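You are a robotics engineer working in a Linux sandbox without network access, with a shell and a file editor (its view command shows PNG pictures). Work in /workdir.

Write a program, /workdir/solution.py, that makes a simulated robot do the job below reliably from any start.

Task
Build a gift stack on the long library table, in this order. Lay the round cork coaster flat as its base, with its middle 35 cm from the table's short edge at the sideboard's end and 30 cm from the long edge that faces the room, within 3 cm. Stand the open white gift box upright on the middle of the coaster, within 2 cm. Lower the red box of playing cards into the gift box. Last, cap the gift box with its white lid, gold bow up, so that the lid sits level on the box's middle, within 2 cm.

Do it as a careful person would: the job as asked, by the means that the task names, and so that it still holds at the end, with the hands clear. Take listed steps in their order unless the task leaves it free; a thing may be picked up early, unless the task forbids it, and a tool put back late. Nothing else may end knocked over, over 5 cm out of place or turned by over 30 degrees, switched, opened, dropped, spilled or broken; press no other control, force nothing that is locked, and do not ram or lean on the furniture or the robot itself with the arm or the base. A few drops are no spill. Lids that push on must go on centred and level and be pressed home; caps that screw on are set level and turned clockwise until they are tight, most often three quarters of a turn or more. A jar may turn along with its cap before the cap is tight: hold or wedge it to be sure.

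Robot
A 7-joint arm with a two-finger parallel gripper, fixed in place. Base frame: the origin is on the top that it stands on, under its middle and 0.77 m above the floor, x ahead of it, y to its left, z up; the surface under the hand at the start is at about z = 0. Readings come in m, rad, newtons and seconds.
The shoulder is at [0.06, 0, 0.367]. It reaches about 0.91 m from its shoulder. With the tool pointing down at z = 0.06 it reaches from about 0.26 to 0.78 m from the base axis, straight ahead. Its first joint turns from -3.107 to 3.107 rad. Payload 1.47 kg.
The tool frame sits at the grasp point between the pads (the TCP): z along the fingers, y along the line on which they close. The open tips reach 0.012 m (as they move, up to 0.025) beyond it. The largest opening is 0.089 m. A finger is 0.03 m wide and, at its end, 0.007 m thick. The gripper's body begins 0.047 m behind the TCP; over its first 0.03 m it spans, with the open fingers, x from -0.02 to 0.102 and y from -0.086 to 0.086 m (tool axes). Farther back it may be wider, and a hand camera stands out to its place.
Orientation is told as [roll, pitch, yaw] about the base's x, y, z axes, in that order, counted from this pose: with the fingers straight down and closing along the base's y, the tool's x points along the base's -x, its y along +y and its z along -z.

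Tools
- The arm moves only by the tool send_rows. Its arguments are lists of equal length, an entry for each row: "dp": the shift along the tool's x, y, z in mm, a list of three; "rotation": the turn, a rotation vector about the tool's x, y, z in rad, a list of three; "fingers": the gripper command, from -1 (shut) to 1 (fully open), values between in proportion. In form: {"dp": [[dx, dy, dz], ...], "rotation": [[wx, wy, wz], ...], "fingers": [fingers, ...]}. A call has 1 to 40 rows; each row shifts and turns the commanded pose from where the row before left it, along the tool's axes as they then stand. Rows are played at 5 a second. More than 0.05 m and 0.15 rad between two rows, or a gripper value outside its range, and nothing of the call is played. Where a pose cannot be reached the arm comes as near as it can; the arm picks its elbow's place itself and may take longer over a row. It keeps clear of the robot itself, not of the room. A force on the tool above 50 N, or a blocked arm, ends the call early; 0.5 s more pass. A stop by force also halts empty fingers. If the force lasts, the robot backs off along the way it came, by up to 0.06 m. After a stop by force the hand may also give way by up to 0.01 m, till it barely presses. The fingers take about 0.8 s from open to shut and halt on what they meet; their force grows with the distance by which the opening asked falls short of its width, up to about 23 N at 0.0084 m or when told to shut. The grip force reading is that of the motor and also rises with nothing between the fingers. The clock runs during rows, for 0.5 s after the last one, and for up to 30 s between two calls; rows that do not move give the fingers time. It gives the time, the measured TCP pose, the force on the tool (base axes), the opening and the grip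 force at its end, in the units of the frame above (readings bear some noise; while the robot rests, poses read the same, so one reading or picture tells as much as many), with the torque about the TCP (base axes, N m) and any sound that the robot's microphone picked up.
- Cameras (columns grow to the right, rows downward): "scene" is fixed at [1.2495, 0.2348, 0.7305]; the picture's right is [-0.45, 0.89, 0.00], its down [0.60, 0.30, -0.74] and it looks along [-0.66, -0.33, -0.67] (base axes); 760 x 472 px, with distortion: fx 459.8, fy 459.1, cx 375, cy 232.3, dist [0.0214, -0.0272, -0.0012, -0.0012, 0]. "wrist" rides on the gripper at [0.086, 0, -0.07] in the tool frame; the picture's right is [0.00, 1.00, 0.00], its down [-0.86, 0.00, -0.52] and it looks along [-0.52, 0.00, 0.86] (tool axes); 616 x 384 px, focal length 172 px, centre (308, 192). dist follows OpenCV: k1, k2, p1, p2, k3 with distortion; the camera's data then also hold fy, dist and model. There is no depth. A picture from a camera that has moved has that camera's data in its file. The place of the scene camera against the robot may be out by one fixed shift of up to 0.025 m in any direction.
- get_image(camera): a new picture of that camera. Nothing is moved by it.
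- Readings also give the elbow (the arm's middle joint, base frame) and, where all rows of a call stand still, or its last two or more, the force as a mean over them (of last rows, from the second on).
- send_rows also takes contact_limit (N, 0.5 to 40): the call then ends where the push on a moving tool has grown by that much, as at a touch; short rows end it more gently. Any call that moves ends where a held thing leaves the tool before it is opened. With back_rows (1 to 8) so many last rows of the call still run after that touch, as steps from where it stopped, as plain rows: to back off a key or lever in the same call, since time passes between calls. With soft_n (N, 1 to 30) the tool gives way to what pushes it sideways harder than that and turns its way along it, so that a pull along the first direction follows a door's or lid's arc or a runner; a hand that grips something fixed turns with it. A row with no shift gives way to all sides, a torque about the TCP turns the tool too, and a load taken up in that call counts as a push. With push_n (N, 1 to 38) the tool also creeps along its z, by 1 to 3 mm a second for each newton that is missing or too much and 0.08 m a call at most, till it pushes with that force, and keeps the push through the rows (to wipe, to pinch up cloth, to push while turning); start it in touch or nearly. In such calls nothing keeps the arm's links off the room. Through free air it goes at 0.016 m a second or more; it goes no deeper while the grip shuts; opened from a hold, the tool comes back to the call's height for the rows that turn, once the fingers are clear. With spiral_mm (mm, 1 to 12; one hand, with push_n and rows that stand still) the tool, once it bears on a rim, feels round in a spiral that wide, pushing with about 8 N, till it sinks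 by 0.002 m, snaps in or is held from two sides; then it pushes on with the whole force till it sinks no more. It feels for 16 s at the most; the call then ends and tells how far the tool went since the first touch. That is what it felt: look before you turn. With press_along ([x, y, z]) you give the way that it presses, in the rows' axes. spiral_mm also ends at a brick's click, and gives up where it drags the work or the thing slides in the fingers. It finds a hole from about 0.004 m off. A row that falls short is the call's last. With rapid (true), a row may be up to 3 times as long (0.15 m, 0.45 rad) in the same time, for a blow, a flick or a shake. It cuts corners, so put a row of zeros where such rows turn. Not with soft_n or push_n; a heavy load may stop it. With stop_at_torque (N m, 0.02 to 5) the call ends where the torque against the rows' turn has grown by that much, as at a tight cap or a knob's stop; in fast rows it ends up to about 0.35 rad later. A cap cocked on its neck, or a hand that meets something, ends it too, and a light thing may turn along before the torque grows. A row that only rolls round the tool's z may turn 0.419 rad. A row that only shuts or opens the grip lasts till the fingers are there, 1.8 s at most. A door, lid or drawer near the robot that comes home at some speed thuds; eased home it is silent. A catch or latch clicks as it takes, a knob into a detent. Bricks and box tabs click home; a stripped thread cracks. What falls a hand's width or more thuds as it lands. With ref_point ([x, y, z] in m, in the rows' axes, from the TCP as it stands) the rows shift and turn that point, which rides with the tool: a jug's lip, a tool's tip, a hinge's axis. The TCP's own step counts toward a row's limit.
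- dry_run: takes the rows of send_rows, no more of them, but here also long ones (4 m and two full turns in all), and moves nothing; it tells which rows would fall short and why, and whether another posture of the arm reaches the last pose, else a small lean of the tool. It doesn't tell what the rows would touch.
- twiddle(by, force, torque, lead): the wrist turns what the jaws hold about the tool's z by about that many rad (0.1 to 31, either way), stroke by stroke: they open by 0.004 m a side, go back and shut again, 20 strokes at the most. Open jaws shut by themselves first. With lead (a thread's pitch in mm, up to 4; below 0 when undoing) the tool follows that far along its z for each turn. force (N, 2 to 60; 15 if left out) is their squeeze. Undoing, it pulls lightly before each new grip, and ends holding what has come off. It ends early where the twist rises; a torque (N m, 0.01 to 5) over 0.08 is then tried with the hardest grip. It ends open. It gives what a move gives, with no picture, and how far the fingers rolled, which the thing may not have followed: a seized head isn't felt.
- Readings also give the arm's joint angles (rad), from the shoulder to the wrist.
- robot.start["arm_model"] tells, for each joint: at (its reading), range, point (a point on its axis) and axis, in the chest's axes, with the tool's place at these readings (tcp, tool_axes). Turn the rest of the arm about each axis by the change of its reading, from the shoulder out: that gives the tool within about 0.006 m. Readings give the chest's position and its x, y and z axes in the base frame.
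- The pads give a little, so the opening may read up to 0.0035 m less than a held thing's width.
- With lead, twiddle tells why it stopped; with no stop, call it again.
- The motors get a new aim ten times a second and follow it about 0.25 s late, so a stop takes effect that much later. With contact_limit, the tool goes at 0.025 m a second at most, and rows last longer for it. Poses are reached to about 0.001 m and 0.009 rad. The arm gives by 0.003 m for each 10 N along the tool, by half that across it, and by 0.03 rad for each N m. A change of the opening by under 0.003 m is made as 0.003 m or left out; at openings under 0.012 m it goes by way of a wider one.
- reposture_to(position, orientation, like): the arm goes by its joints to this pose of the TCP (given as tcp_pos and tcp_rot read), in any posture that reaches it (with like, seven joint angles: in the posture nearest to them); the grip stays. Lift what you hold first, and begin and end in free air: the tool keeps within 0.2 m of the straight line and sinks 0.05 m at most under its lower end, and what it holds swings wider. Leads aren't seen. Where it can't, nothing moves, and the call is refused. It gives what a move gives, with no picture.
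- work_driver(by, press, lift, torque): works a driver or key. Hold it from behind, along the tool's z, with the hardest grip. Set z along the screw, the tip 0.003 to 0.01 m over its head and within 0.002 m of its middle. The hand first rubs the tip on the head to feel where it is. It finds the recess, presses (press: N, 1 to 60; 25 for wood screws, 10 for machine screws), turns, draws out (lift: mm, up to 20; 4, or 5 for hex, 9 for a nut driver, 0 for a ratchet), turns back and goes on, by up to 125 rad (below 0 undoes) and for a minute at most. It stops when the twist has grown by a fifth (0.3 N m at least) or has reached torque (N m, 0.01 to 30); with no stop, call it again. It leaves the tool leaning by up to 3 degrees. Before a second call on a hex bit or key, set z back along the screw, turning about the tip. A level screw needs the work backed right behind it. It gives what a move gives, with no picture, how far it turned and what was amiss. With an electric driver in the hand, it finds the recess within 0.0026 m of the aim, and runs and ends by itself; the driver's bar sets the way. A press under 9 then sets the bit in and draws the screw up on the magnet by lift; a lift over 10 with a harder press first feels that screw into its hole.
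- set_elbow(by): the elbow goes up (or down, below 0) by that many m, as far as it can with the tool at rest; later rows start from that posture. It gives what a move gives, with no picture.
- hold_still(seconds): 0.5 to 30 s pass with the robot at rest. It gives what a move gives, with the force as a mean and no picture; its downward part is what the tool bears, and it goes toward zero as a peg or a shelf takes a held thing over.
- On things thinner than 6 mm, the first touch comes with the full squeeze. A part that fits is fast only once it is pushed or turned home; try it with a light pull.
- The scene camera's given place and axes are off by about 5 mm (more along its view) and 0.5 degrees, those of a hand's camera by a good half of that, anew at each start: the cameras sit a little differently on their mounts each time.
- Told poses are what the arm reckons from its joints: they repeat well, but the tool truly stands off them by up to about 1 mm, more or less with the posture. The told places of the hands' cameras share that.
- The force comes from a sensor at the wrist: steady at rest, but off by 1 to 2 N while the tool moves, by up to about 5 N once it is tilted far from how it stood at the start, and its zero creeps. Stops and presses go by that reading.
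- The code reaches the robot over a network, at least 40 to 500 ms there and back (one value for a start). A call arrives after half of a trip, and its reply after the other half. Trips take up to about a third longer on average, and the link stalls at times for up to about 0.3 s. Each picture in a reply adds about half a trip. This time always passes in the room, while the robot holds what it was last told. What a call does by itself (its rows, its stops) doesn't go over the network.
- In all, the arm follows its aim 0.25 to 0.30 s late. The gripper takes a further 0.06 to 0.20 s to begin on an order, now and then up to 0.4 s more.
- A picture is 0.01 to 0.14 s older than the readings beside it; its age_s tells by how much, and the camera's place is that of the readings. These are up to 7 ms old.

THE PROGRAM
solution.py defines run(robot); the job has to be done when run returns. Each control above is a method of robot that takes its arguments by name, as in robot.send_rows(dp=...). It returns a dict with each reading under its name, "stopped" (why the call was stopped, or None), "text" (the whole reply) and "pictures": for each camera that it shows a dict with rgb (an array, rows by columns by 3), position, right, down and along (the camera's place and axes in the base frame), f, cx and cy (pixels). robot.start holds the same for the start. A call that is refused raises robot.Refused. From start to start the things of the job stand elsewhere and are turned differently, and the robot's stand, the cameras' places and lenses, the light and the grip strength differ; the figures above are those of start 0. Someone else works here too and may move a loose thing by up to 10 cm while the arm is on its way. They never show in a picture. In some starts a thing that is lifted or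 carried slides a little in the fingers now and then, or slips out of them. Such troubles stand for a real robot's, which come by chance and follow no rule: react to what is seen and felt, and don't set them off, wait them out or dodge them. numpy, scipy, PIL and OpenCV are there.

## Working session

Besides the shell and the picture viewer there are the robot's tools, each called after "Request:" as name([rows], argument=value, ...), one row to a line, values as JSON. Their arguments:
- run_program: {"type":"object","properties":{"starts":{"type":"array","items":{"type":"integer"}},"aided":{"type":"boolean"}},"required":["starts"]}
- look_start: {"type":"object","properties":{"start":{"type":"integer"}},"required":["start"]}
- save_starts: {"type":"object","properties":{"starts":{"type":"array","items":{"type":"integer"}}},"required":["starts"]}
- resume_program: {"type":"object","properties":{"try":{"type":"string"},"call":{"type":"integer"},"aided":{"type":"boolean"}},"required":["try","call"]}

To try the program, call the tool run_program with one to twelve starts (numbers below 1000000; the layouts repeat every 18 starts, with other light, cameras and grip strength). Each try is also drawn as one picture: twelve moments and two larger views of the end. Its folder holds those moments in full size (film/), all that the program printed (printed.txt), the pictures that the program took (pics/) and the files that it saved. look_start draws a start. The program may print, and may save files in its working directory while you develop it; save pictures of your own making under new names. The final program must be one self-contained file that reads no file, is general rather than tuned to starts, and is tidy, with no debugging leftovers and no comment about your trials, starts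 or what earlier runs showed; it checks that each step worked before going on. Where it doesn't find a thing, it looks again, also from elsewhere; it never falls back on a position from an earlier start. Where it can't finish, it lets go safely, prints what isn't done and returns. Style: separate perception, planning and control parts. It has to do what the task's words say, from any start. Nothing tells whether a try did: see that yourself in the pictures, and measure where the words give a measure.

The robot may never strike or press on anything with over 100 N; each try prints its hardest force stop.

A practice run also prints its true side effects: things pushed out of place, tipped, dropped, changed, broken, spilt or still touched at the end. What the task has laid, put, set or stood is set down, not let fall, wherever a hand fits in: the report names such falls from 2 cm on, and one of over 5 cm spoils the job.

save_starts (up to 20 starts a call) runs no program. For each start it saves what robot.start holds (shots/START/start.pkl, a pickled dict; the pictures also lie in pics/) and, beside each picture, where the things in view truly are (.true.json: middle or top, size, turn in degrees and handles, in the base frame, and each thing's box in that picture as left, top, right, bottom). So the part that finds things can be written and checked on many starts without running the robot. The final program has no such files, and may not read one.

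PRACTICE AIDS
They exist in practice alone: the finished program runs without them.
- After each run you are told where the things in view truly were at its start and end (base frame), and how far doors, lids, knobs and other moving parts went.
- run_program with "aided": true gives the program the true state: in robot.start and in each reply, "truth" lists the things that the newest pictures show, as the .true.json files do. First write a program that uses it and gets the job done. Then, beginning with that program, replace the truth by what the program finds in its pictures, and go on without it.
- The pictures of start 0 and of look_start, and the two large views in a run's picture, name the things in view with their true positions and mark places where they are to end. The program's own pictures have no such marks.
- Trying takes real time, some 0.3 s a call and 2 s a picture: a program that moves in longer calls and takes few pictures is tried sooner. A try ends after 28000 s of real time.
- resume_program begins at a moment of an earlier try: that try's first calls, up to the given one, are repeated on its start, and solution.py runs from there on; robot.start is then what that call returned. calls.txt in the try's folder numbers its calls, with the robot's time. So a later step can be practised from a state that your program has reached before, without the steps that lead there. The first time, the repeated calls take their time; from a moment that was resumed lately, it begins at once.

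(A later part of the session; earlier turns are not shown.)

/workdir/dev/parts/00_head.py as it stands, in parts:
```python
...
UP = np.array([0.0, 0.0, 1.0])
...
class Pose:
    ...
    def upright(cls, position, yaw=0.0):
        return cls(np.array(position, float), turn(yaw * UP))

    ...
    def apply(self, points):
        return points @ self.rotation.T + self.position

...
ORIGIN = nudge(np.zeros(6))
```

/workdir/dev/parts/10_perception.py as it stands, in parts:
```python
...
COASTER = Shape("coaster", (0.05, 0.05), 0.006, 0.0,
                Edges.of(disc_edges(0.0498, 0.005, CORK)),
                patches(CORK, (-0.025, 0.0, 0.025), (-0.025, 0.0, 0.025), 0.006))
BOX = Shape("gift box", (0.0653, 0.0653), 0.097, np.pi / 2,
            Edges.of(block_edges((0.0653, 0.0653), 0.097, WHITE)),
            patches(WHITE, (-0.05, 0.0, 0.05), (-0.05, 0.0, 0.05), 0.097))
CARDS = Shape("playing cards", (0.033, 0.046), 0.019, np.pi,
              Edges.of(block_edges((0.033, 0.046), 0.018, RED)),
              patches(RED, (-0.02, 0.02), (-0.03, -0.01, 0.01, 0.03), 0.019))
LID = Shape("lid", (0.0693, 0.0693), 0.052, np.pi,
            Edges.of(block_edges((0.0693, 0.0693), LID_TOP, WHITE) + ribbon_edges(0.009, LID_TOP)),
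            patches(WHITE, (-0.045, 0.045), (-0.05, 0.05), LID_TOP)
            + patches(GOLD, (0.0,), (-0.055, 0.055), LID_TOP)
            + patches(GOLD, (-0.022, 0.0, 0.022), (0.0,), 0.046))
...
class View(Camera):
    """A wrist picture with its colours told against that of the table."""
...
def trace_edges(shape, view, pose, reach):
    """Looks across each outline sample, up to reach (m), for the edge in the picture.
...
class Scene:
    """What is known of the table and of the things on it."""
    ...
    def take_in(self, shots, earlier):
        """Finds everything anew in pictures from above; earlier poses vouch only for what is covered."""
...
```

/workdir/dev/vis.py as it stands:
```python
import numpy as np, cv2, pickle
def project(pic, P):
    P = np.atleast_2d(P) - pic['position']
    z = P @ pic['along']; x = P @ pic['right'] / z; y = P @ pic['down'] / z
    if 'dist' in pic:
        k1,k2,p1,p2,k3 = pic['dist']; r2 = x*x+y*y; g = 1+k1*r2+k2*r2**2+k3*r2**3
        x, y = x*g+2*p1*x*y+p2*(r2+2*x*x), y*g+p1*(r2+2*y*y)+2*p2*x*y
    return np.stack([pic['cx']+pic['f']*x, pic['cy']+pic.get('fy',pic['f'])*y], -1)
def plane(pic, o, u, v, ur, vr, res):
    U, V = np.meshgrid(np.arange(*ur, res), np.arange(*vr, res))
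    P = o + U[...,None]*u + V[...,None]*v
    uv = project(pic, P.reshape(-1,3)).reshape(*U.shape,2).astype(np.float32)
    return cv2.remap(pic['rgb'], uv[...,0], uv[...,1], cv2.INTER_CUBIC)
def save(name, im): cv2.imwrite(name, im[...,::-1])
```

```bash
                   2.0 * abs(lean - 0.5) + 25 * abs(slide) + 1.5 * abs(askew), askew)

    def grasp(self, shape, straight=False, things=None):
        """The best hold on a thing; straight asks for one with which the cards fit into the box."""
        pose = self.scene.poses[shape]
        holds = self.box_holds() if shape is BOX else self.lid_holds() if shape is LID else self.card_holds(straight)
        things = self.others(shape) if things is None else things
        moves = []
        for hold, opening, dislike, askew in holds:
            swing = Pose.upright(hold.position, askew) @ Pose.upright(-hold.position)
            moves.append(self.rate(pose @ hold, opening, dislike, things, thing=pose @ swing))
        return cheapest(moves, f"the {shape.name}")

    # Setting down

    def landing(self, shape, held, target, things, dislike=0.0):
        opening = WIDEST if shape is CARDS else 0.04
        return self.rate(target @ held.inverse(), opening, dislike, things,
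                         target.apply(outline_points(shape)), thing=target)

    def onto_coaster(self, held):
        """The box on the coaster, turned so that it leaves the most room to take the cards."""
        middle = flat(self.scene.poses[COASTER].position) + COASTER.height * UP
        moves = []
        for yaw in np.arange(24) * np.pi / 12:
            move = self.landing(BOX, held, Pose.upright(middle, yaw), self.others(BOX))
            if move and CARDS in self.scene.poses and apart(self.scene.poses[CARDS].position, middle) < 0.22:
                later = self.grasp(CARDS, True, {BOX: move.thing})
                move = replace(move, cost=move.cost + later.cost, blocker=CARDS if later.blocker else move.blocker)
            moves.append(move)
        return cheapest(moves, "the coaster")

    def onto_box(self, shape, held):
        """The cards across the box's floor, where the hand fits in, or the lid on its rim."""
        height, yaw = (BOX_FLOOR, np.pi / 4) if shape is CARDS else (LID_SEAT, 0.0)
        box = Pose.upright(self.scene.poses[BOX].position, self.scene.poses[BOX].yaw)
        targets = [box @ Pose.upright(height * UP, yaw + quarter * np.pi / 2) for quarter in range(4)]
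        return cheapest([self.landing(shape, held, target, self.others(shape, BOX)) for target in targets],
                        "the gift box")

    def on_table(self, point, inset):
        return (self.scene.corner.inverse().apply(point)[:2] < -inset).all()

    def parking(self, shape, held, now):
        """A free place near by, well in reach and out of the way of the stack and the coaster."""
        goal = self.scene.goal
        coaster = self.scene.poses.get(COASTER, Pose.upright(goal)).position
        lane = np.linspace(coaster + 0.08 * direction(bearing(coaster - goal)) * (apart(coaster, goal) > 0.01), goal, 8)
        moves = []
        for out, swing in product(np.arange(0.38, 0.69, 0.05), np.arange(-0.7, 0.71, 0.1)):
            spot = flat(SHOULDER) + out * direction(azimuth(goal) + swing)
            if not self.on_table(spot, shape.radius + 0.01):
                continue
            squeeze = max(shape.radius + 0.15 - min(apart(spot, point) for point in lane), 0.0)
            for spin in (0.0, -twist(now @ held)):
                target = Pose.upright(spot, now.yaw + spin)
                dislike = 3.0 * apart(spot, now.position) + 60 * squeeze + 0.2 * abs(spin)
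                moves.append(self.landing(shape, held, target, self.others(shape), dislike))
        return cheapest(moves, "a free place")

    def carry_height(self, shape, held, start, end):
        """The least height of the load's underside at which it passes everything between two hand poses."""
        points = np.vstack([hand_points(WIDEST), held.apply(outline_points(shape))])
        for height in (0.03, 0.08):
            ends = [hand.shifted((height - (hand @ held).position[2]) * UP) for hand in (start, end)]
            sweep = np.vstack([hand.apply(points) for hand in blend(*ends, np.linspace(0.0, 1.0, 12))])
            if self.crowding(sweep, self.others(shape))[0] < 2.0:
                return height
        return 0.13


E
cat > 30_control.py <<'E'
# ----------------------------------------------------------------------------------------------
# Control
# ----------------------------------------------------------------------------------------------

ROWS_PER_CALL = 40
TOUCH = 3.0             # N
PRESS = 6.0             # N
ROUNDS = 16
GRIP_WIDTH = {BOX: BOX_WALL, CARDS: 2 * CARDS.half[0], LID: BOW_WIDTH}


class Arm:
    """Straight moves of the hand, each checked against the readings."""

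    def __init__(self, robot):
        self.robot = robot
        self.reading = robot.start
        self.opening = robot.start["finger_gap"]

    @property
    def pose(self):
        rotation = Rotation.from_euler("xyz", self.reading["tcp_rot"]).as_matrix() @ np.diag([-1.0, 1.0, -1.0])
        return Pose(np.array(self.reading["tcp_pos"], float), rotation)

    @property
    def gap(self):
        return self.reading["finger_gap"]

    def shot(self):
        return self.robot.get_image(camera="wrist")["pictures"]["wrist"], self.pose

    def play(self, path, **options):
        """Moves through the poses; tells why the robot stopped short of the end, if it did."""
        rows = [before.inverse() @ after for before, after in zip([self.pose] + path, path)]
        for first in range(0, len(rows), ROWS_PER_CALL):
            batch = rows[first:first + ROWS_PER_CALL]
            try:
                self.reading = self.robot.send_rows(
                    dp=[(1000 * row.position).tolist() for row in batch],
                    rotation=[Rotation.from_matrix(row.rotation).as_rotvec().tolist() for row in batch],
                    fingers=[float(np.clip(2 * self.opening / WIDEST - 1, -1, 1))] * len(batch), **options)
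            except self.robot.Refused as refusal:
                raise Setback(f"the robot refused a move: {refusal}") from refusal
            if self.reading["stopped"]:
                return self.reading["stopped"]
        return None

    def path_to(self, target, step, eased):
        wrist = -self.reading["joint angles"][6]
        start_twist = wrist + wrap(twist(self.pose) - wrist)
        samples = blend(self.pose, target, np.linspace(0.0, 1.0, 9), start_twist)
        angle = sum(before.angle_to(after) for before, after in zip(samples, samples[1:]))
        count = max(np.linalg.norm(target.position - self.pose.position) / step, angle / (3.0 * step))
        shares = np.linspace(0.0, 1.0, int(count * (1.5 if eased else 1.0)) + 2)[1:]
        return blend(self.pose, target, shares ** 2 * (3 - 2 * shares) if eased else shares, start_twist)

    def check_arrival(self, target):
        if np.linalg.norm(self.pose.position - target.position) > 0.005 or self.pose.angle_to(target) > 0.04:
            raise Setback("the arm fell short of its aim")

    def move(self, target, step=0.045):
        stopped = self.play(self.path_to(target, step, eased=True))
        if stopped:
            raise Setback(f"a move was stopped: {stopped}")
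        self.check_arrival(target)

    def feel(self, target, step=0.004, force=TOUCH):
        """Moves till the hand touches something; tells how far from the target it then is."""
        for _ in range(4):
            before = self.pose
            if not self.play(self.path_to(target, step, eased=False), contact_limit=force):
                self.check_arrival(target)
                return 0.0
            left = float(np.linalg.norm(target.position - self.pose.position))
            if left < 0.012 or np.linalg.norm(self.pose.position - before.position) < 0.003:
                break
            step = 0.002
        return left

    def grip(self, opening):
        self.opening = opening
        self.play([self.pose] * 2)

    def rise(self, height):
        if self.pose.position[2] < height - 0.003:
            self.move(at_height(self.pose, height), step=0.03)


class Job:
    def __init__(self, robot):
        self.arm = Arm(robot)
        self.scene = Scene(robot.start["pictures"]["scene"])
        self.planner = Planner(self.scene)
        self.load = None        # the thing in the fingers
        self.held = None        # its pose in the tool's frame
        self.steps = (("the coaster is not at its place", self.coaster_laid, self.lay_coaster),
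                      ("the gift box is not on the coaster", self.box_stood, self.stand_box),
                      ("the cards are not in the gift box", self.cards_inserted, self.insert_cards),
                      ("the lid is not on the gift box", self.box_capped, self.cap_box))

    def run(self):
        for rounds_left in range(ROUNDS, -1, -1):
            try:
                self.survey()
                action = next((action for _, done, action in self.steps if not done()), None)
                if action is None:
                    print("The gift stack is built.")
                    return
                if rounds_left:
                    action()
            except Setback as setback:
                print(f"Setback: {setback}.")
                self.let_go()
        print("Not done: " + "; ".join(fault for fault, done, _ in self.steps if not done()) + ".")

    # What is done so far

    def near(self, shape, other, tolerance):
        poses = self.scene.poses
        return shape in poses and other in poses and apart(poses[shape].position, poses[other].position) < tolerance

    def coaster_laid(self):
        coaster = self.scene.poses.get(COASTER)
        return bool(coaster and self.scene.corner) and apart(coaster.position, self.scene.goal) < 0.012

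    def box_stood(self):
        return self.near(BOX, COASTER, 0.012)

    def cards_inserted(self):
        return self.scene.cards_inside

    def box_capped(self):
        if not self.near(LID, BOX, 0.012):
            return False
        lid, box = self.scene.poses[LID], self.scene.poses[BOX]
        return lid.position[2] - box.position[2] < LID_SEAT + 0.008 and lid.tilt < 0.06

    # Looking

    def survey(self):
        """Looks over the table from above, and from more places if something is missing."""
        earlier, shots = dict(self.scene.poses), []
        self.arm.opening = 0.014
        self.arm.rise(HOVER)
        for wider in (False, True):
            for station in survey_stations(self.scene.focus, wider):
                self.arm.move(station)
                shots.append(self.arm.shot())
            self.scene.take_in(shots, earlier)
            if self.scene.complete:
                return

    def require(self, *shapes):
        if self.scene.corner is None:
            raise Setback("the table's corner is not in sight")
        for shape in shapes:
            if shape not in self.scene.poses:
                raise Setback(f"the {shape.name} is not in sight")

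    def look(self):
        return self.scene.view(*self.arm.shot())

    def check_hold(self):
        if not self.holds():
            raise Setback(f"the {self.load.name} is not in the fingers")

    def holds(self):
        width = GRIP_WIDTH[self.load]
        return max(width - 0.006, width / 2) < self.arm.gap < width + 0.005

    def measure_hold(self, view):
        """Sees how the load sits in the fingers now."""
        self.check_hold()
        expected = self.arm.pose @ self.held
        sighting = refine(self.load, [view], expected, LOOSE)
        for pitch, sink in product((0.0, -0.15, 0.15, -0.3, 0.3), (0.0, 0.012)):
            if sighting.fit < 0.8:
                slid = self.arm.pose @ nudge(np.array([0.0, 0.0, sink, 0.0, pitch, 0.0])) @ self.held
                sighting = max(sighting, refine(self.load, [view], slid, LOOSE), key=lambda option: option.fit)
        if not sighting.sure:
            raise Setback(f"it is not clear how the {self.load.name} sits in the fingers")
        self.held = self.arm.pose.inverse() @ sighting.pose

    # Handling

    def come_down(self, shape, plan):
        """Brings the open hand into a planned pose at a thing, looking at the thing on the way.

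        Gives the move as corrected by the looks, or None if another thing had to be put aside first.
        """
        for _ in range(4):
            move = plan()
            if move.blocker:
                return self.put_aside(move.blocker)
            self.arm.opening = move.opening
            for height in (HOVER, move.hand.position[2] + 0.05):
                if height == HOVER:
                    self.arm.move(at_height(move.hand, height))
                else:
                    self.reach_down(move, height)
                shift = self.scene.follow(shape, [self.look()])
                shifted = shift @ move.hand
                if apart(shifted.position, move.hand.position) > 0.008 or shifted.angle_to(move.hand) > 0.1:
                    self.arm.rise(HOVER)
                    break
                move = replace(move, hand=shifted, thing=move.thing and shift @ move.thing)
            else:
                self.arm.move(at_height(move.hand, self.arm.pose.position[2]))
                self.reach_down(move, move.hand.position[2])
                return move
        raise Setback(f"the {shape.name} does not stay put")

    def reach_down(self, move, height):
        try:
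            if self.arm.feel(at_height(move.hand, height), step=0.005) > 0.005:
                raise Setback("the hand met something on its way down")
        except Setback:
            self.planner.failed.append(move.hand)
            raise

    def pick(self, shape, straight=False):
        """Takes a thing and lifts it a little; tells whether it got to that."""
        move = self.come_down(shape, lambda: self.planner.grasp(shape, straight))
        if move is None:
            return False
        self.arm.grip(0.0)
        self.load, self.held = shape, self.arm.pose.inverse() @ move.thing
        if not self.holds():
            self.planner.failed.append(move.hand)
            self.release(move.opening)
            raise Setback(f"the fingers missed the {shape.name}")
        del self.scene.poses[shape]
        self.arm.move(self.arm.pose.shifted(0.025 * UP), step=0.01)
        self.measure_hold(self.look())
        return True

    def with_load_at(self, hand, height):
        """The hand pose shifted so that the load's lowest corner is at that height."""
        return hand.shifted((height - (hand @ self.held).apply(self.load.corners)[:, 2].min()) * UP)

    def carry(self, hand, height):
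        """Lifts the load to that height and takes it to a place over the hand pose."""
        for target in (self.arm.pose, hand):
            self.arm.move(self.with_load_at(target, height), step=0.03)
            self.check_hold()

    def line_up(self, target):
        """Corrects for how the load sits in the fingers; gives the hand pose that puts it at the target."""
        height = (self.arm.pose @ self.held).position[2]
        for _ in range(3):
            before = self.held
            self.measure_hold(self.look())
            hand = target @ self.held.inverse()
            self.arm.move(hand.shifted((height - target.position[2]) * UP), step=0.015)
            if np.linalg.norm(self.held.position - before.position) < 0.002 and self.held.angle_to(before) < 0.02:
                break
        return hand

    def lower(self, hand):
        """Lowers the load till it is borne; tells how far above the hand pose that was."""
        if self.arm.pose.position[2] < hand.position[2] + 0.016 or not self.arm.feel(hand.shifted(0.012 * UP)):
            self.arm.feel(hand.shifted(-0.008 * UP), step=0.002)
        self.check_hold()
        return self.arm.pose.position[2] - hand.position[2]

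    def release(self, opening=None):
        self.arm.grip(opening or (GRIP_WIDTH[CARDS] + 0.006 if self.load is CARDS else 0.04))
        self.load = None
        self.arm.move(self.arm.pose.shifted(0.03 * UP), step=0.015)
        self.arm.rise(HOVER)

    def set_down(self, landing):
        """Carries the load low over the table to a landing and leaves it there."""
        shape = self.load
        self.carry(landing.hand, self.planner.carry_height(shape, self.held, self.arm.pose, landing.hand))
        if self.lower(self.line_up(landing.thing)) > 0.01:
            raise Setback(f"the {shape.name} came down on something")
        self.scene.poses[shape] = self.arm.pose @ self.held
        self.release()

    def park(self):
        self.set_down(self.planner.parking(self.load, self.held, self.arm.pose @ self.held))

    def put_aside(self, shape):
        move = self.planner.grasp(shape)
        if move.blocker and self.planner.grasp(move.blocker).blocker:
            raise Setback(f"the {shape.name} and the {move.blocker.name} are in each other's way")
        if self.pick(shape):
            self.park()

    def fit_to_box(self, tolerance):
        """Lowers the load into or onto the box, lining it up anew if it meets the rim."""
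        shape = self.load
        for attempt in range(5):
            over_rim = self.scene.poses[BOX].position[2] + BOX.height + 0.02
            landing = self.planner.onto_box(shape, self.held)
            sideways = 0.17 * flat(landing.hand.rotation[:, 1])
            sideways *= np.sign(sideways @ (self.arm.pose.position - landing.hand.position)) if not attempt else (-1) ** attempt
            self.carry(landing.hand.shifted(sideways), over_rim)
            self.scene.follow(BOX, [self.look().past(shape, self.arm.pose @ self.held)])
            landing = self.planner.onto_box(shape, self.held)
            self.carry(landing.hand, over_rim)
            if self.lower(self.line_up(landing.thing)) < tolerance:
                return
        raise Setback(f"the {shape.name} keeps meeting the rim of the gift box")

    def let_go(self):
        """Sets down what the hand still holds and takes the hand clear."""
        try:
            if self.load and self.holds():
                self.park()
        except Setback as setback:
            print(f"Setback: {setback}.")
        try:
            if self.load and self.holds():
                self.arm.feel(self.with_load_at(self.arm.pose, -0.008), step=0.003)
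            if self.load:
                self.release()
            self.arm.rise(HOVER)
        except Setback as setback:
            print(f"Setback: {setback}.")

    # The steps

    def lay_coaster(self):
        self.require(COASTER)
        move = self.come_down(COASTER, self.planner.push)
        if move:
            stopped = self.arm.feel(move.end, step=0.005, force=PRESS) > 0.005
            back = direction(bearing(move.hand.position - move.end.position))
            self.arm.move(self.arm.pose.shifted(0.006 * back + 0.01 * UP), step=0.01)
            self.arm.rise(HOVER)
            if stopped:
                self.planner.failed.append(move.hand)
                raise Setback("the coaster met something on its way")

    def stand_box(self):
        self.require(BOX)
        grasp = self.planner.grasp(BOX)
        blocker = self.planner.onto_coaster(grasp.hand.inverse() @ grasp.thing).blocker
        if blocker:
            self.put_aside(blocker)
        elif self.pick(BOX):
            self.set_down(self.planner.onto_coaster(self.held))

    def insert_cards(self):
        self.require(CARDS)
        if self.pick(CARDS, straight=True):
            self.fit_to_box(0.012)
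            self.release()

    def cap_box(self):
        self.require(LID)
        if self.pick(LID):
            self.fit_to_box(0.006)
            self.arm.feel(self.arm.pose.shifted(-0.005 * UP), step=0.001, force=PRESS)
            self.release()


def run(robot):
    Job(robot).run()
E
cd ..; cat > hooks.py <<'E'


# ---- dev hooks (never in the final program) ----
import pickle as _pickle, time as _time, traceback as _tb
np.set_printoptions(precision=1, suppress=True, linewidth=200)
_NAMES = {COASTER: 'coaster', BOX: 'gift box', CARDS: 'pack of cards', LID: 'box lid'}
_T = {}; _SHOTS = []; _J = [None]; _CALLS = [0]
def _err(shape, pose):
    t = _T.get(_NAMES[shape])
    if t is None: return f'{shape.name} at {pose.position*1000} yaw {np.degrees(pose.yaw):.1f} tilt {np.degrees(pose.tilt):.1f}'
    mid = pose.apply(np.array([0, 0, shape.height / 2]))
    dy = np.degrees(wrap(pose.yaw - np.radians(t['yaw']), shape.period)) if shape.period else 0
    return f"{shape.name} err {(mid - t['centre'])*1000} {dy:.1f}d tilt {np.degrees(pose.tilt):.1f}/{t.get('tilt')}"
def _log(*a): print(f"[{_J[0].arm.reading['clock']:.0f}s #{_CALLS[0]}]", *a)
def _wrap(cls, name, after):
    f = getattr(cls, name)
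    def g(self, *a, **k):
        r = f(self, *a, **k); after(self, r, *a, **k); return r
    setattr(cls, name, g)
def _shot(self):
    r = self.robot.get_image(camera='wrist'); _CALLS[0] += 1
    for t in r.get('truth') or []: _T[t['name']] = t
    _SHOTS.append(dict(pic=r['pictures']['wrist'], pos=self.pose.position, rot=self.pose.rotation, truth=r.get('truth'), call=_CALLS[0], gap=self.gap))
    return r['pictures']['wrist'], self.pose
Arm.shot = _shot
def _played(self, r, path, **k):
    _CALLS[0] += (len(path) + 39) // 40
    txt = self.reading['text']
    odd = [l for l in txt.split('\n') if 'sound' in l or 'reach' in l or 'hear' in l]
    if r or odd: _log('  stop', (r or '')[:70], 'z %.4f' % self.pose.position[2], 'F', self.reading['force'], 'M', self.reading['moment'], 'gap', self.gap, odd)
_wrap(Arm, 'play', _played)
def _surveyed(self, r):
    s = self.scene; t = _T.get('left part of the library table')
    g = '' if not (t and s.corner) else (s.goal - Pose.upright(flat(t['top']), np.radians(t['yaw'])).apply(np.array([-0.07, 0.1, 0]))) * 1000
    _log('SURVEY', ' | '.join(_err(k, p) for k, p in s.poses.items()), '| inside', s.cards_inside, 'goal', g if len(g) else s.corner and s.goal * 1000, 'shots', len(_SHOTS))
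_wrap(Job, 'survey', _surveyed)
_wrap(Scene, 'follow', lambda self, r, shape, views: _log(' follow', _err(shape, self.poses[shape]), 'UNSEEN' if r is ORIGIN else ''))
_wrap(Job, 'measure_hold', lambda self, r, view: _log(' hold', _err(self.load, self.arm.pose @ self.held), 'in hand', self.held.position * 1000, 'gap', self.arm.gap))
_wrap(Job, 'lower', lambda self, r, hand: _log(' lowered', self.load.name, 'above %.1f' % (r * 1000)))
def _mv(m): return f"cost {m.cost:.2f} at {m.hand.position*1000} twist {twist(m.hand):.2f} lean {np.arcsin(m.hand.rotation[2,0]):.2f} open {m.opening*1000:.0f} blocker {m.blocker and m.blocker.name}"
_wrap(Planner, 'push', lambda self, r: _log(' plan push', _mv(r), 'to', r.end.position * 1000))
_wrap(Planner, 'grasp', lambda self, r, shape, straight=False, things=None: things is None and _log(' plan grasp', shape.name, _mv(r), 'askew %.2f' % wrap(r.thing.yaw - self.scene.poses[shape].yaw)))
_wrap(Planner, 'onto_coaster', lambda self, r, held: _log(' plan onto coaster', _mv(r)))
_wrap(Planner, 'parking', lambda self, r, *a: _log(' plan parking', _mv(r)))
def run(robot):
    _J[0] = job = Job(robot); t0 = _time.process_time()
    try: job.run()
    except Exception: print('CRASH', _tb.format_exc())
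    m = job.scene.mount
    print('cpu %.0f' % (_time.process_time() - t0), 'clock', job.arm.reading['clock'], 'mount', m and m.position * 1000)
    for s in _SHOTS: s['pic'] = dict(s['pic'], rgb=cv2.imencode('.png', s['pic']['rgb'])[1])
    _pickle.dump(dict(shots=_SHOTS, wood=job.scene.wood, mount=m and (m.position, m.rotation), scene={k: v for k, v in robot.start['pictures']['scene'].items() if k != 'rgb'}), open('dev.pkl', 'wb'))
E
cat > build.sh <<'E'
#!/bin/bash
cd /workdir/dev; cat parts/*.py > /workdir/solution.py
[ "$1" = dev ] && cat hooks.py >> /workdir/solution.py
python -c "import sys; sys.dont_write_bytecode=True; sys.path.insert(0,'/workdir'); import solution" && wc -l /workdir/solution.py
E
chmod +x build.sh; ./build.sh dev; df -h /workdir | tail -1
```

```text
1262 /workdir/solution.py
/dev/vda        252G  2.0G   80G   3% /
```

Request:
run_program(starts=[20], aided=true)

```text
start 20: the program ran to its end; ended at 373 s after 173 calls; force stops 0; side effects: none; picture: runs/010_start20/film.png
truly, at the start (base frame, m): coaster middle [0.492, -0.074, 0.003], turned -110.0 degrees; left part of the library table top [0.67, -0.25, 0.0], turned 0.0 degrees; gift box middle [0.715, 0.006, 0.049], turned -164.0 degrees; pack of cards middle [0.618, -0.306, 0.01], turned -106.0 degrees; box lid middle [0.825, -0.189, 0.026], turned 129.0 degrees; jar candle middle [0.2, -0.21, 0.045], turned 180.0 degrees
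truly, at the end (base frame, m): left part of the library table top [0.67, -0.25, 0.0], turned 0.0 degrees; gift box middle [0.6, -0.155, 0.055], turned -167.0 degrees; box lid middle [0.6, -0.156, 0.103], turned -167.0 degrees; spray bottle trigger middle [0.452, -0.588, 0.225], turned to -0.0 degrees (shut 0.0, open 20.0); radio tuning knob middle [0.648, -0.497, 0.056], turned to 0.0 degrees (shut 0.0, open 270.0); spray bottle middle [0.42, -0.57, 0.135], turned 150.0 degrees; water bowl middle [0.35, -0.39, 0.034], turned 180.0 degrees; radio volume knob middle [0.694, -0.504, 0.056], turned to 0.0 degrees (shut 0.0, open 270.0); radio middle [0.738, -0.562, 0.096], turned 172.0 degrees
truly, parts that move: spray bottle trigger turns from 0 (shut) to 20 (open) degrees: -0 at the start, -0 to -0 on the way, -0 at the end; radio tuning knob turns from 0 (shut) to 270 (open) degrees: 0 at the start, 0 to 0 on the way, 0 at the end; radio volume knob turns from 0 (shut) to 270 (open) degrees: 0 at the start, 0 to 0 on the way, 0 at the end
ap 0.066
[253s #112]  hold playing cards err [ -4.2   5.7 -18.4] 1.5d tilt 1.7/4 in hand [-7.  -0.4 40.3] gap 0.066
[255s #114]  hold playing cards err [ -3.4   4.6 -17.1] 1.2d tilt 1.4/6 in hand [-6.   0.2 38.7] gap 0.066
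[264s #117]  lowered playing cards above -7.7
[281s #126] SURVEY gift box err [2.2 2.9 1.4] 0.3d tilt 0.0/0 | lid err [1.5 3.8 2. ] 0.5d tilt 0.0/0 | coaster err [2.6 2.7 2.4] 0.0d tilt 0.0/0 | inside True goal [1.2 0.2 0. ] shots 43
[281s #126]  plan grasp lid cost 0.04 at [ 826.5 -185.2   62.8] twist -0.50 lean 0.50 open 46 blocker None askew 0.00
[289s #128]  follow lid err [1.9 2.1 0.7] 0.6d tilt 0.1/0 
[294s #130]  follow lid err [2.  2.1 0.1] 0.6d tilt 0.0/0 
[301s #135]  hold lid err [ 1.8  1.5 -0.4] -0.1d tilt 0.2/0 in hand [-34.3  -0.9  72. ] gap 0.0159
[302s #136]   stop stopped in row 5: the held thing left the tool; the commanded pose is  z 0.1812 F [1.1, -1.9, -0.7] M [0.22, 0.11, 0.03] gap 0.0 []
Setback: a move was stopped: stopped in row 5: the held thing left the tool; the commanded pose is now the measured one.
[318s #144] SURVEY gift box err [1.9 2.8 1.6] -0.1d tilt 0.0/0 | lid err [1.9 3.6 1.8] -0.1d tilt 0.1/0 | coaster err [2.6 2.7 2.4] 0.0d tilt 0.0/0 | inside True goal [1.2 0.2 0. ] shots 49
[318s #144]  plan grasp lid cost 0.03 at [ 827.  -182.4   62.7] twist -0.47 lean 0.50 open 46 blocker None askew -0.00
[325s #146]  follow lid err [2.6 2.5 1. ] 0.0d tilt 0.1/0 
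[330s #148]  follow lid err [ 2.5  1.9 -0.1] -0.1d tilt 0.1/0 
[337s #153]  hold lid err [ 1.6  1.7 -0.2] 0.2d tilt 0.5/0 in hand [-29.8  -1.9  53.4] gap 0.018
[344s #156]  follow gift box err [1.6 1.  0.1] 0.3d tilt 0.0/0 
[347s #159]  hold lid err [0.7 2.2 0.2] 0.3d tilt 0.6/0 in hand [-29.   -1.6  53.9] gap 0.018
[351s #161]   stop stopped in row 8: the force on the tool changed by as much as was aske z 0.1629 F [1.6, 0.6, -0.6] M [-0.07, 0.18, -0.01] gap 0.018 []
[355s #163]   stop stopped in row 9: the force on the tool changed by as much as was aske z 0.1390 F [1.6, 0.4, 0.6] M [-0.08, 0.11, 0.02] gap 0.018 []
[355s #163]  lowered lid above 0.1
[358s #164]   stop stopped in row 6: the force on the tool changed by as much as was aske z 0.1376 F [1.8, 0.5, 1.0] M [-0.16, 0.02, 0.0] gap 0.018 []
[372s #173] SURVEY gift box err [1.6 2.  0.1] 0.3d tilt 0.0/0 | coaster err [2.6 2.7 2.4] 0.0d tilt 0.0/0 | lid err [ 2.2  2.5 -0.3] 0.4d tilt 0.4/0 | inside True goal [1.2 0.2 0. ] shots 57
The gift stack is built.
cpu 40 clock 372.4 mount [-6.  -1.   1.1]
```

```bash
cd /workdir; head -c 9000 runs/010_start20/printed.txt | cut -c1-260
```

```text
[13s #6] SURVEY gift box err [ 3.8  2.1 -2.8] -0.2d tilt 0.0/0 | lid err [2.  3.2 0.4] 0.5d tilt 0.1/0 | playing cards err [ 2.8  1.1 -1.2] 0.5d tilt 0.0/0 | coaster err [ 1.4  1.8 -0.4] 0.0d tilt 0.0/0 | inside False goal [1.2 0.2 0. ] shots 3
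[13s #6]  plan push cost 8.43 at [433.7 -72.2  28.9] twist 0.19 lean -0.45 open 55 blocker None to [497.7 -72.2  28.9]
[26s #8]  follow coaster err [ 0.1  2.9 -1.8] 0.0d tilt 0.0/0 
[33s #10]  follow coaster err [ 0.3  2.1 -0.6] 0.0d tilt 0.0/0 
[55s #21] SURVEY gift box err [0.9 3.2 1.3] -0.3d tilt 0.0/0 | lid err [2.6 3.1 0.6] 0.6d tilt 0.1/0 | playing cards err [2.4 2.1 0.7] -0.2d tilt 0.0/0 | coaster err [ 1.8  2.1 -2.5] 0.0d tilt 0.0/0 | inside False goal [1.2 0.2 0. ] shots 8
[55s #21]  plan push cost 5.61 at [511.5 -22.   28.9] twist -0.91 lean -0.45 open 55 blocker None to [ 575.  -112.4   28.9]
[63s #23]  follow coaster err [ 2.2  3.8 -2.2] 0.0d tilt 0.0/0 
[70s #25]  follow coaster err [ 2.5  2.4 -0.6] 0.0d tilt 0.0/0 
[96s #36] SURVEY gift box err [1.2 3.  1.1] -0.2d tilt 0.0/0 | lid err [2.2 3.3 1.1] 0.6d tilt 0.1/0 | playing cards err [ 2.8  0.7 -0.8] 0.2d tilt 0.0/0 | coaster err [1.6 1.7 2.4] 0.0d tilt 0.0/0 | inside False goal [1.2 0.2 0. ] shots 13
[96s #36]  plan grasp gift box cost 0.00 at [698.9  70.4  90.6] twist 0.17 lean 0.30 open 40 blocker None askew 0.00
[96s #36]  plan onto coaster cost 1.34 at [587.1 -88.7  95. ] twist 0.43 lean 0.30 open 40 blocker None
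[96s #36]  plan grasp gift box cost 0.00 at [698.9  70.4  90.6] twist 0.17 lean 0.30 open 40 blocker None askew 0.00
[106s #38]  follow gift box err [1.6 3.3 1.1] -0.3d tilt 0.1/0 
[110s #40]  follow gift box err [ 1.5  2.8 -0.5] -0.3d tilt 0.1/0 
[117s #45]  hold gift box err [0.9 2.  0.4] -0.5d tilt 1.5/0 in hand [-26.5  62.   84.2] gap 0.0027
[117s #45]  plan onto coaster cost 1.36 at [586.6 -88.7  92.9] twist 0.43 lean 0.31 open 40 blocker None
[121s #48]  hold gift box err [1.5 1.8 0.3] 0.1d tilt 1.0/1 in hand [-26.3  61.7  84.7] gap 0.0027
[126s #51]   stop stopped in row 9: the force on the tool changed by as much as was aske z 0.0944 F [0.9, 0.2, 0.6] M [0.05, 0.12, 0.0] gap 0.0027 []
[126s #51]  lowered gift box above 0.3
[141s #60] SURVEY gift box err [1.4 2.9 1. ] 0.6d tilt 0.0/0 | lid err [2.  3.3 0.4] 0.5d tilt 0.0/0 | playing cards err [ 2.5  1.2 -1.5] 0.6d tilt 0.0/0 | coaster err [1.6 1.7 2.4] 0.0d tilt 0.0/0 | inside False goal [1.2 0.2 0. ] shots 20
[141s #60]  plan grasp playing cards cost 1.39 at [ 620.4 -304.8   25. ] twist 0.23 lean 0.00 open 78 blocker None askew 0.00
[149s #62]  follow playing cards err [ 0.3  2.3 -2.8] 0.2d tilt 0.0/0 
Setback: the playing cards is no longer where it was.
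[170s #71] SURVEY gift box err [1.5 3.  1.5] 0.4d tilt 0.0/0 | lid err [2.  3.5 1.2] 0.6d tilt 0.0/0 | playing cards err [ 3.6  1.4 -2.2] 0.1d tilt 0.0/0 | coaster err [1.6 1.7 2.4] 0.0d tilt 0.0/0 | inside False goal [1.2 0.2 0. ] shots 25
[170s #71]  plan grasp playing cards cost 0.32 at [ 698.6 -266.6   24.3] twist 0.17 lean 0.00 open 89 blocker None askew 0.00
[178s #73]  follow playing cards err [ 1.1  3.2 -1.6] -0.0d tilt 0.0/0 
[184s #75]  follow playing cards err [ 0.2  2.8 -3.5] 0.1d tilt 0.0/0 
[192s #80]  hold playing cards err [ -5.8   1.8 -13.8] 2.9d tilt 12.2/0 in hand [-8.2  0.7 37.1] gap 0.066
[194s #81]   stop stopped in row 5: the held thing left the tool; the commanded pose is  z 0.1386 F [-0.1, 0.2, 0.2] M [0.0, -0.02, 0.0] gap 0.0 []
Setback: a move was stopped: stopped in row 5: the held thing left the tool; the commanded pose is now the measured one.
[210s #90] SURVEY gift box err [1.4 2.8 1.3] 0.2d tilt 0.0/0 | lid err [1.8 3.7 1.6] 0.6d tilt 0.1/0 | playing cards err [ 3.2  0.6 -1.6] -0.3d tilt 0.0/0 | coaster err [1.6 1.7 2.4] 0.0d tilt 0.0/0 | inside False goal [1.2 0.2 0. ] shots 31
[210s #90]  plan grasp playing cards cost 0.06 at [ 697.2 -270.4   24.9] twist 0.12 lean 0.00 open 89 blocker None askew 0.00
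[218s #92]  follow playing cards err [ 0.7  2.6 -2.6] -0.3d tilt 0.0/0 
[225s #94]  follow playing cards err [ -6.9  -0.3 -14.9] 0.2d tilt 0.0/0 
[227s #95]  plan grasp playing cards cost 1.38 at [ 687.1 -271.3   11.6] twist 0.13 lean 0.00 open 78 blocker None askew 0.00
[229s #97]  follow playing cards err [-0.1  2.9 -7.8] 0.3d tilt 0.0/0 
[236s #99]  follow playing cards err [-2.3  0.3 -9. ] 0.2d tilt 0.0/0 
[243s #104]  hold playing cards err [ -5.3   2.  -14.5] 2.9d tilt 10.8/0 in hand [-5.8  0.8 34.1] gap 0.066
[248s #107]  follow gift box err [ 0.1  2.  -0.2] 0.3d tilt 0.0/0 
[251s #110]  hold playing cards err [ -1.9   3.3 -16.3] 0.8d tilt 6.9/11 in hand [-5.6 -0.2 38.6] gap 0.066
[253s #112]  hold playing cards err [ -4.2   5.7 -18.4] 1.5d tilt 1.7/4 in hand [-7.  -0.4 40.3] gap 0.066
[255s #114]  hold playing cards err [ -3.4   4.6 -17.1] 1.2d tilt 1.4/6 in hand [-6.   0.2 38.7] gap 0.066
[264s #117]  lowered playing cards above -7.7
[281s #126] SURVEY gift box err [2.2 2.9 1.4] 0.3d tilt 0.0/0 | lid err [1.5 3.8 2. ] 0.5d tilt 0.0/0 | coaster err [2.6 2.7 2.4] 0.0d tilt 0.0/0 | inside True goal [1.2 0.2 0. ] shots 43
[281s #126]  plan grasp lid cost 0.04 at [ 826.5 -185.2   62.8] twist -0.50 lean 0.50 open 46 blocker None askew 0.00
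[289s #128]  follow lid err [1.9 2.1 0.7] 0.6d tilt 0.1/0 
[294s #130]  follow lid err [2.  2.1 0.1] 0.6d tilt 0.0/0 
[301s #135]  hold lid err [ 1.8  1.5 -0.4] -0.1d tilt 0.2/0 in hand [-34.3  -0.9  72. ] gap 0.0159
[302s #136]   stop stopped in row 5: the held thing left the tool; the commanded pose is  z 0.1812 F [1.1, -1.9, -0.7] M [0.22, 0.11, 0.03] gap 0.0 []
Setback: a move was stopped: stopped in row 5: the held thing left the tool; the commanded pose is now the measured one.
[318s #144] SURVEY gift box err [1.9 2.8 1.6] -0.1d tilt 0.0/0 | lid err [1.9 3.6 1.8] -0.1d tilt 0.1/0 | coaster err [2.6 2.7 2.4] 0.0d tilt 0.0/0 | inside True goal [1.2 0.2 0. ] shots 49
[318s #144]  plan grasp lid cost 0.03 at [ 827.  -182.4   62.7] twist -0.47 lean 0.50 open 46 blocker None askew -0.00
[325s #146]  follow lid err [2.6 2.5 1. ] 0.0d tilt 0.1/0 
[330s #148]  follow lid err [ 2.5  1.9 -0.1] -0.1d tilt 0.1/0 
[337s #153]  hold lid err [ 1.6  1.7 -0.2] 0.2d tilt 0.5/0 in hand [-29.8  -1.9  53.4] gap 0.018
[344s #156]  follow gift box err [1.6 1.  0.1] 0.3d tilt 0.0/0 
[347s #159]  hold lid err [0.7 2.2 0.2] 0.3d tilt 0.6/0 in hand [-29.   -1.6  53.9] gap 0.018
[351s #161]   stop stopped in row 8: the force on the tool changed by as much as was aske z 0.1629 F [1.6, 0.6, -0.6] M [-0.07, 0.18, -0.01] gap 0.018 []
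[355s #163]   stop stopped in row 9: the force on the tool changed by as much as was aske z 0.1390 F [1.6, 0.4, 0.6] M [-0.08, 0.11, 0.02] gap 0.018 []
[355s #163]  lowered lid above 0.1
[358s #164]   stop stopped in row 6: the force on the tool changed by as much as was aske z 0.1376 F [1.8, 0.5, 1.0] M [-0.16, 0.02, 0.0] gap 0.018 []
[372s #173] SURVEY gift box err [1.6 2.  0.1] 0.3d tilt 0.0/0 | coaster err [2.6 2.7 2.4] 0.0d tilt 0.0/0 | lid err [ 2.2  2.5 -0.3] 0.4d tilt 0.4/0 | inside True goal [1.2 0.2 0. ] shots 57
The gift stack is built.
cpu 40 clock 372.4 mount [-6.  -1.   1.1]
```

View /workdir/runs/010_start20/film.png

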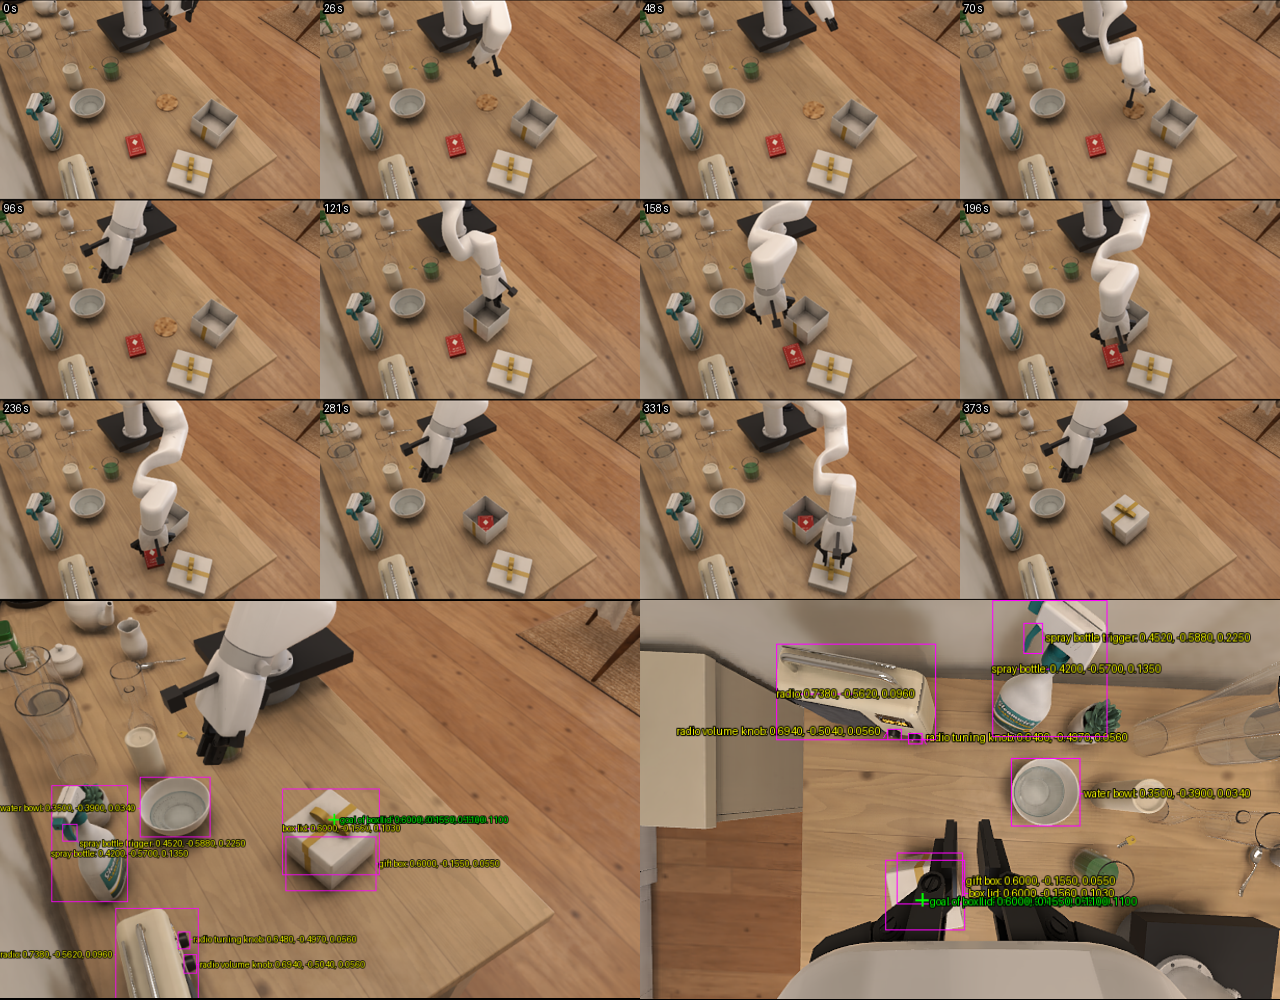

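```bash
cd /workdir/dev; cat > rp.py <<'E'
"""replay helpers"""
import sys, glob, pickle, time; sys.path.insert(0, '/workdir/dev'); sys.dont_write_bytecode = True
for _f in sorted(glob.glob('/workdir/dev/parts/*.py')): exec(open(_f).read())
from vis import save
np.set_printoptions(precision=1, suppress=True, linewidth=200)
NAMES = {COASTER: 'coaster', BOX: 'gift box', CARDS: 'pack of cards', LID: 'box lid'}
def load(run):
    d = pickle.load(open(f'/workdir/runs/{run}/dev.pkl', 'rb'))
    for s in d['shots']: s['pic']['rgb'] = cv2.imdecode(s['pic']['rgb'], 1); s['tool'] = Pose(s['pos'], s['rot'])
    d['mount'] = Pose(*d['mount']) if d['mount'] else ORIGIN
    return d
def shot(d, call): return [s for s in d['shots'] if s['call'] <= call][-1]
def view(d, s): return View(s['pic'], s['tool'], d['wood'], d['mount'])
def true(s, shape):
    t = [t for t in s['truth'] or [] if t['name'] == NAMES[shape]]
    return Pose.upright(np.array(t[0]['centre']) - shape.height / 2 * UP, np.radians(t[0]['yaw'])) if t else None
def draw(s, v, items, zoom=2, reach=0.003):
    im = cv2.resize(s['pic']['rgb'], None, fx=zoom, fy=zoom, interpolation=cv2.INTER_CUBIC)
    im[cv2.resize((~v.seen).astype(np.uint8), None, fx=zoom, fy=zoom) > 0] //= 2
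    for shape, pose in items:
        pts, hit, nrm, found, _ = trace_edges(shape, v, pose, reach)
        for p, h, f in zip(v.project(pose.apply(pts)), hit, found):
            cv2.circle(im, tuple(np.rint((p + .5) * zoom).astype(int).tolist()), 2, (0, 0, 255), -1)
            if f: cv2.circle(im, tuple(np.rint((h + .5) * zoom).astype(int).tolist()), 1, (0, 255, 0), -1)
    return im
E
cat > /tmp/a.py <<'E'
import sys; sys.path.insert(0,'/workdir/dev')
from rp import *
d = load('010_start20'); ims=[]
for c in (64, 80, 94, 114):
    s = shot(d, c); v = view(d, s)
    ims.append(draw(s, v, [(CARDS, true(s, CARDS))], 3, 0.006)[250:850, 500:1350])
save('/tmp/a.png', np.vstack([np.hstack(ims[:2]), np.hstack(ims[2:])]))
sc = Scene(dict(d['scene'], rgb=np.zeros((1,1,3)))); sc.wood=d['wood']; sc.mount=d['mount']
sc.take_in([(s['pic'], s['tool']) for s in d['shots'][:3]], {})
save('/tmp/b.png', np.hstack([np.where(m[...,None]>0, s['pic']['rgb'], s['pic']['rgb']*np.array([0.3,0.3,1])).astype(np.uint8) for (v,m),s in zip(sc.free.maps, d['shots'])]))
E
python /tmp/a.py
```

```text
(no output)
```

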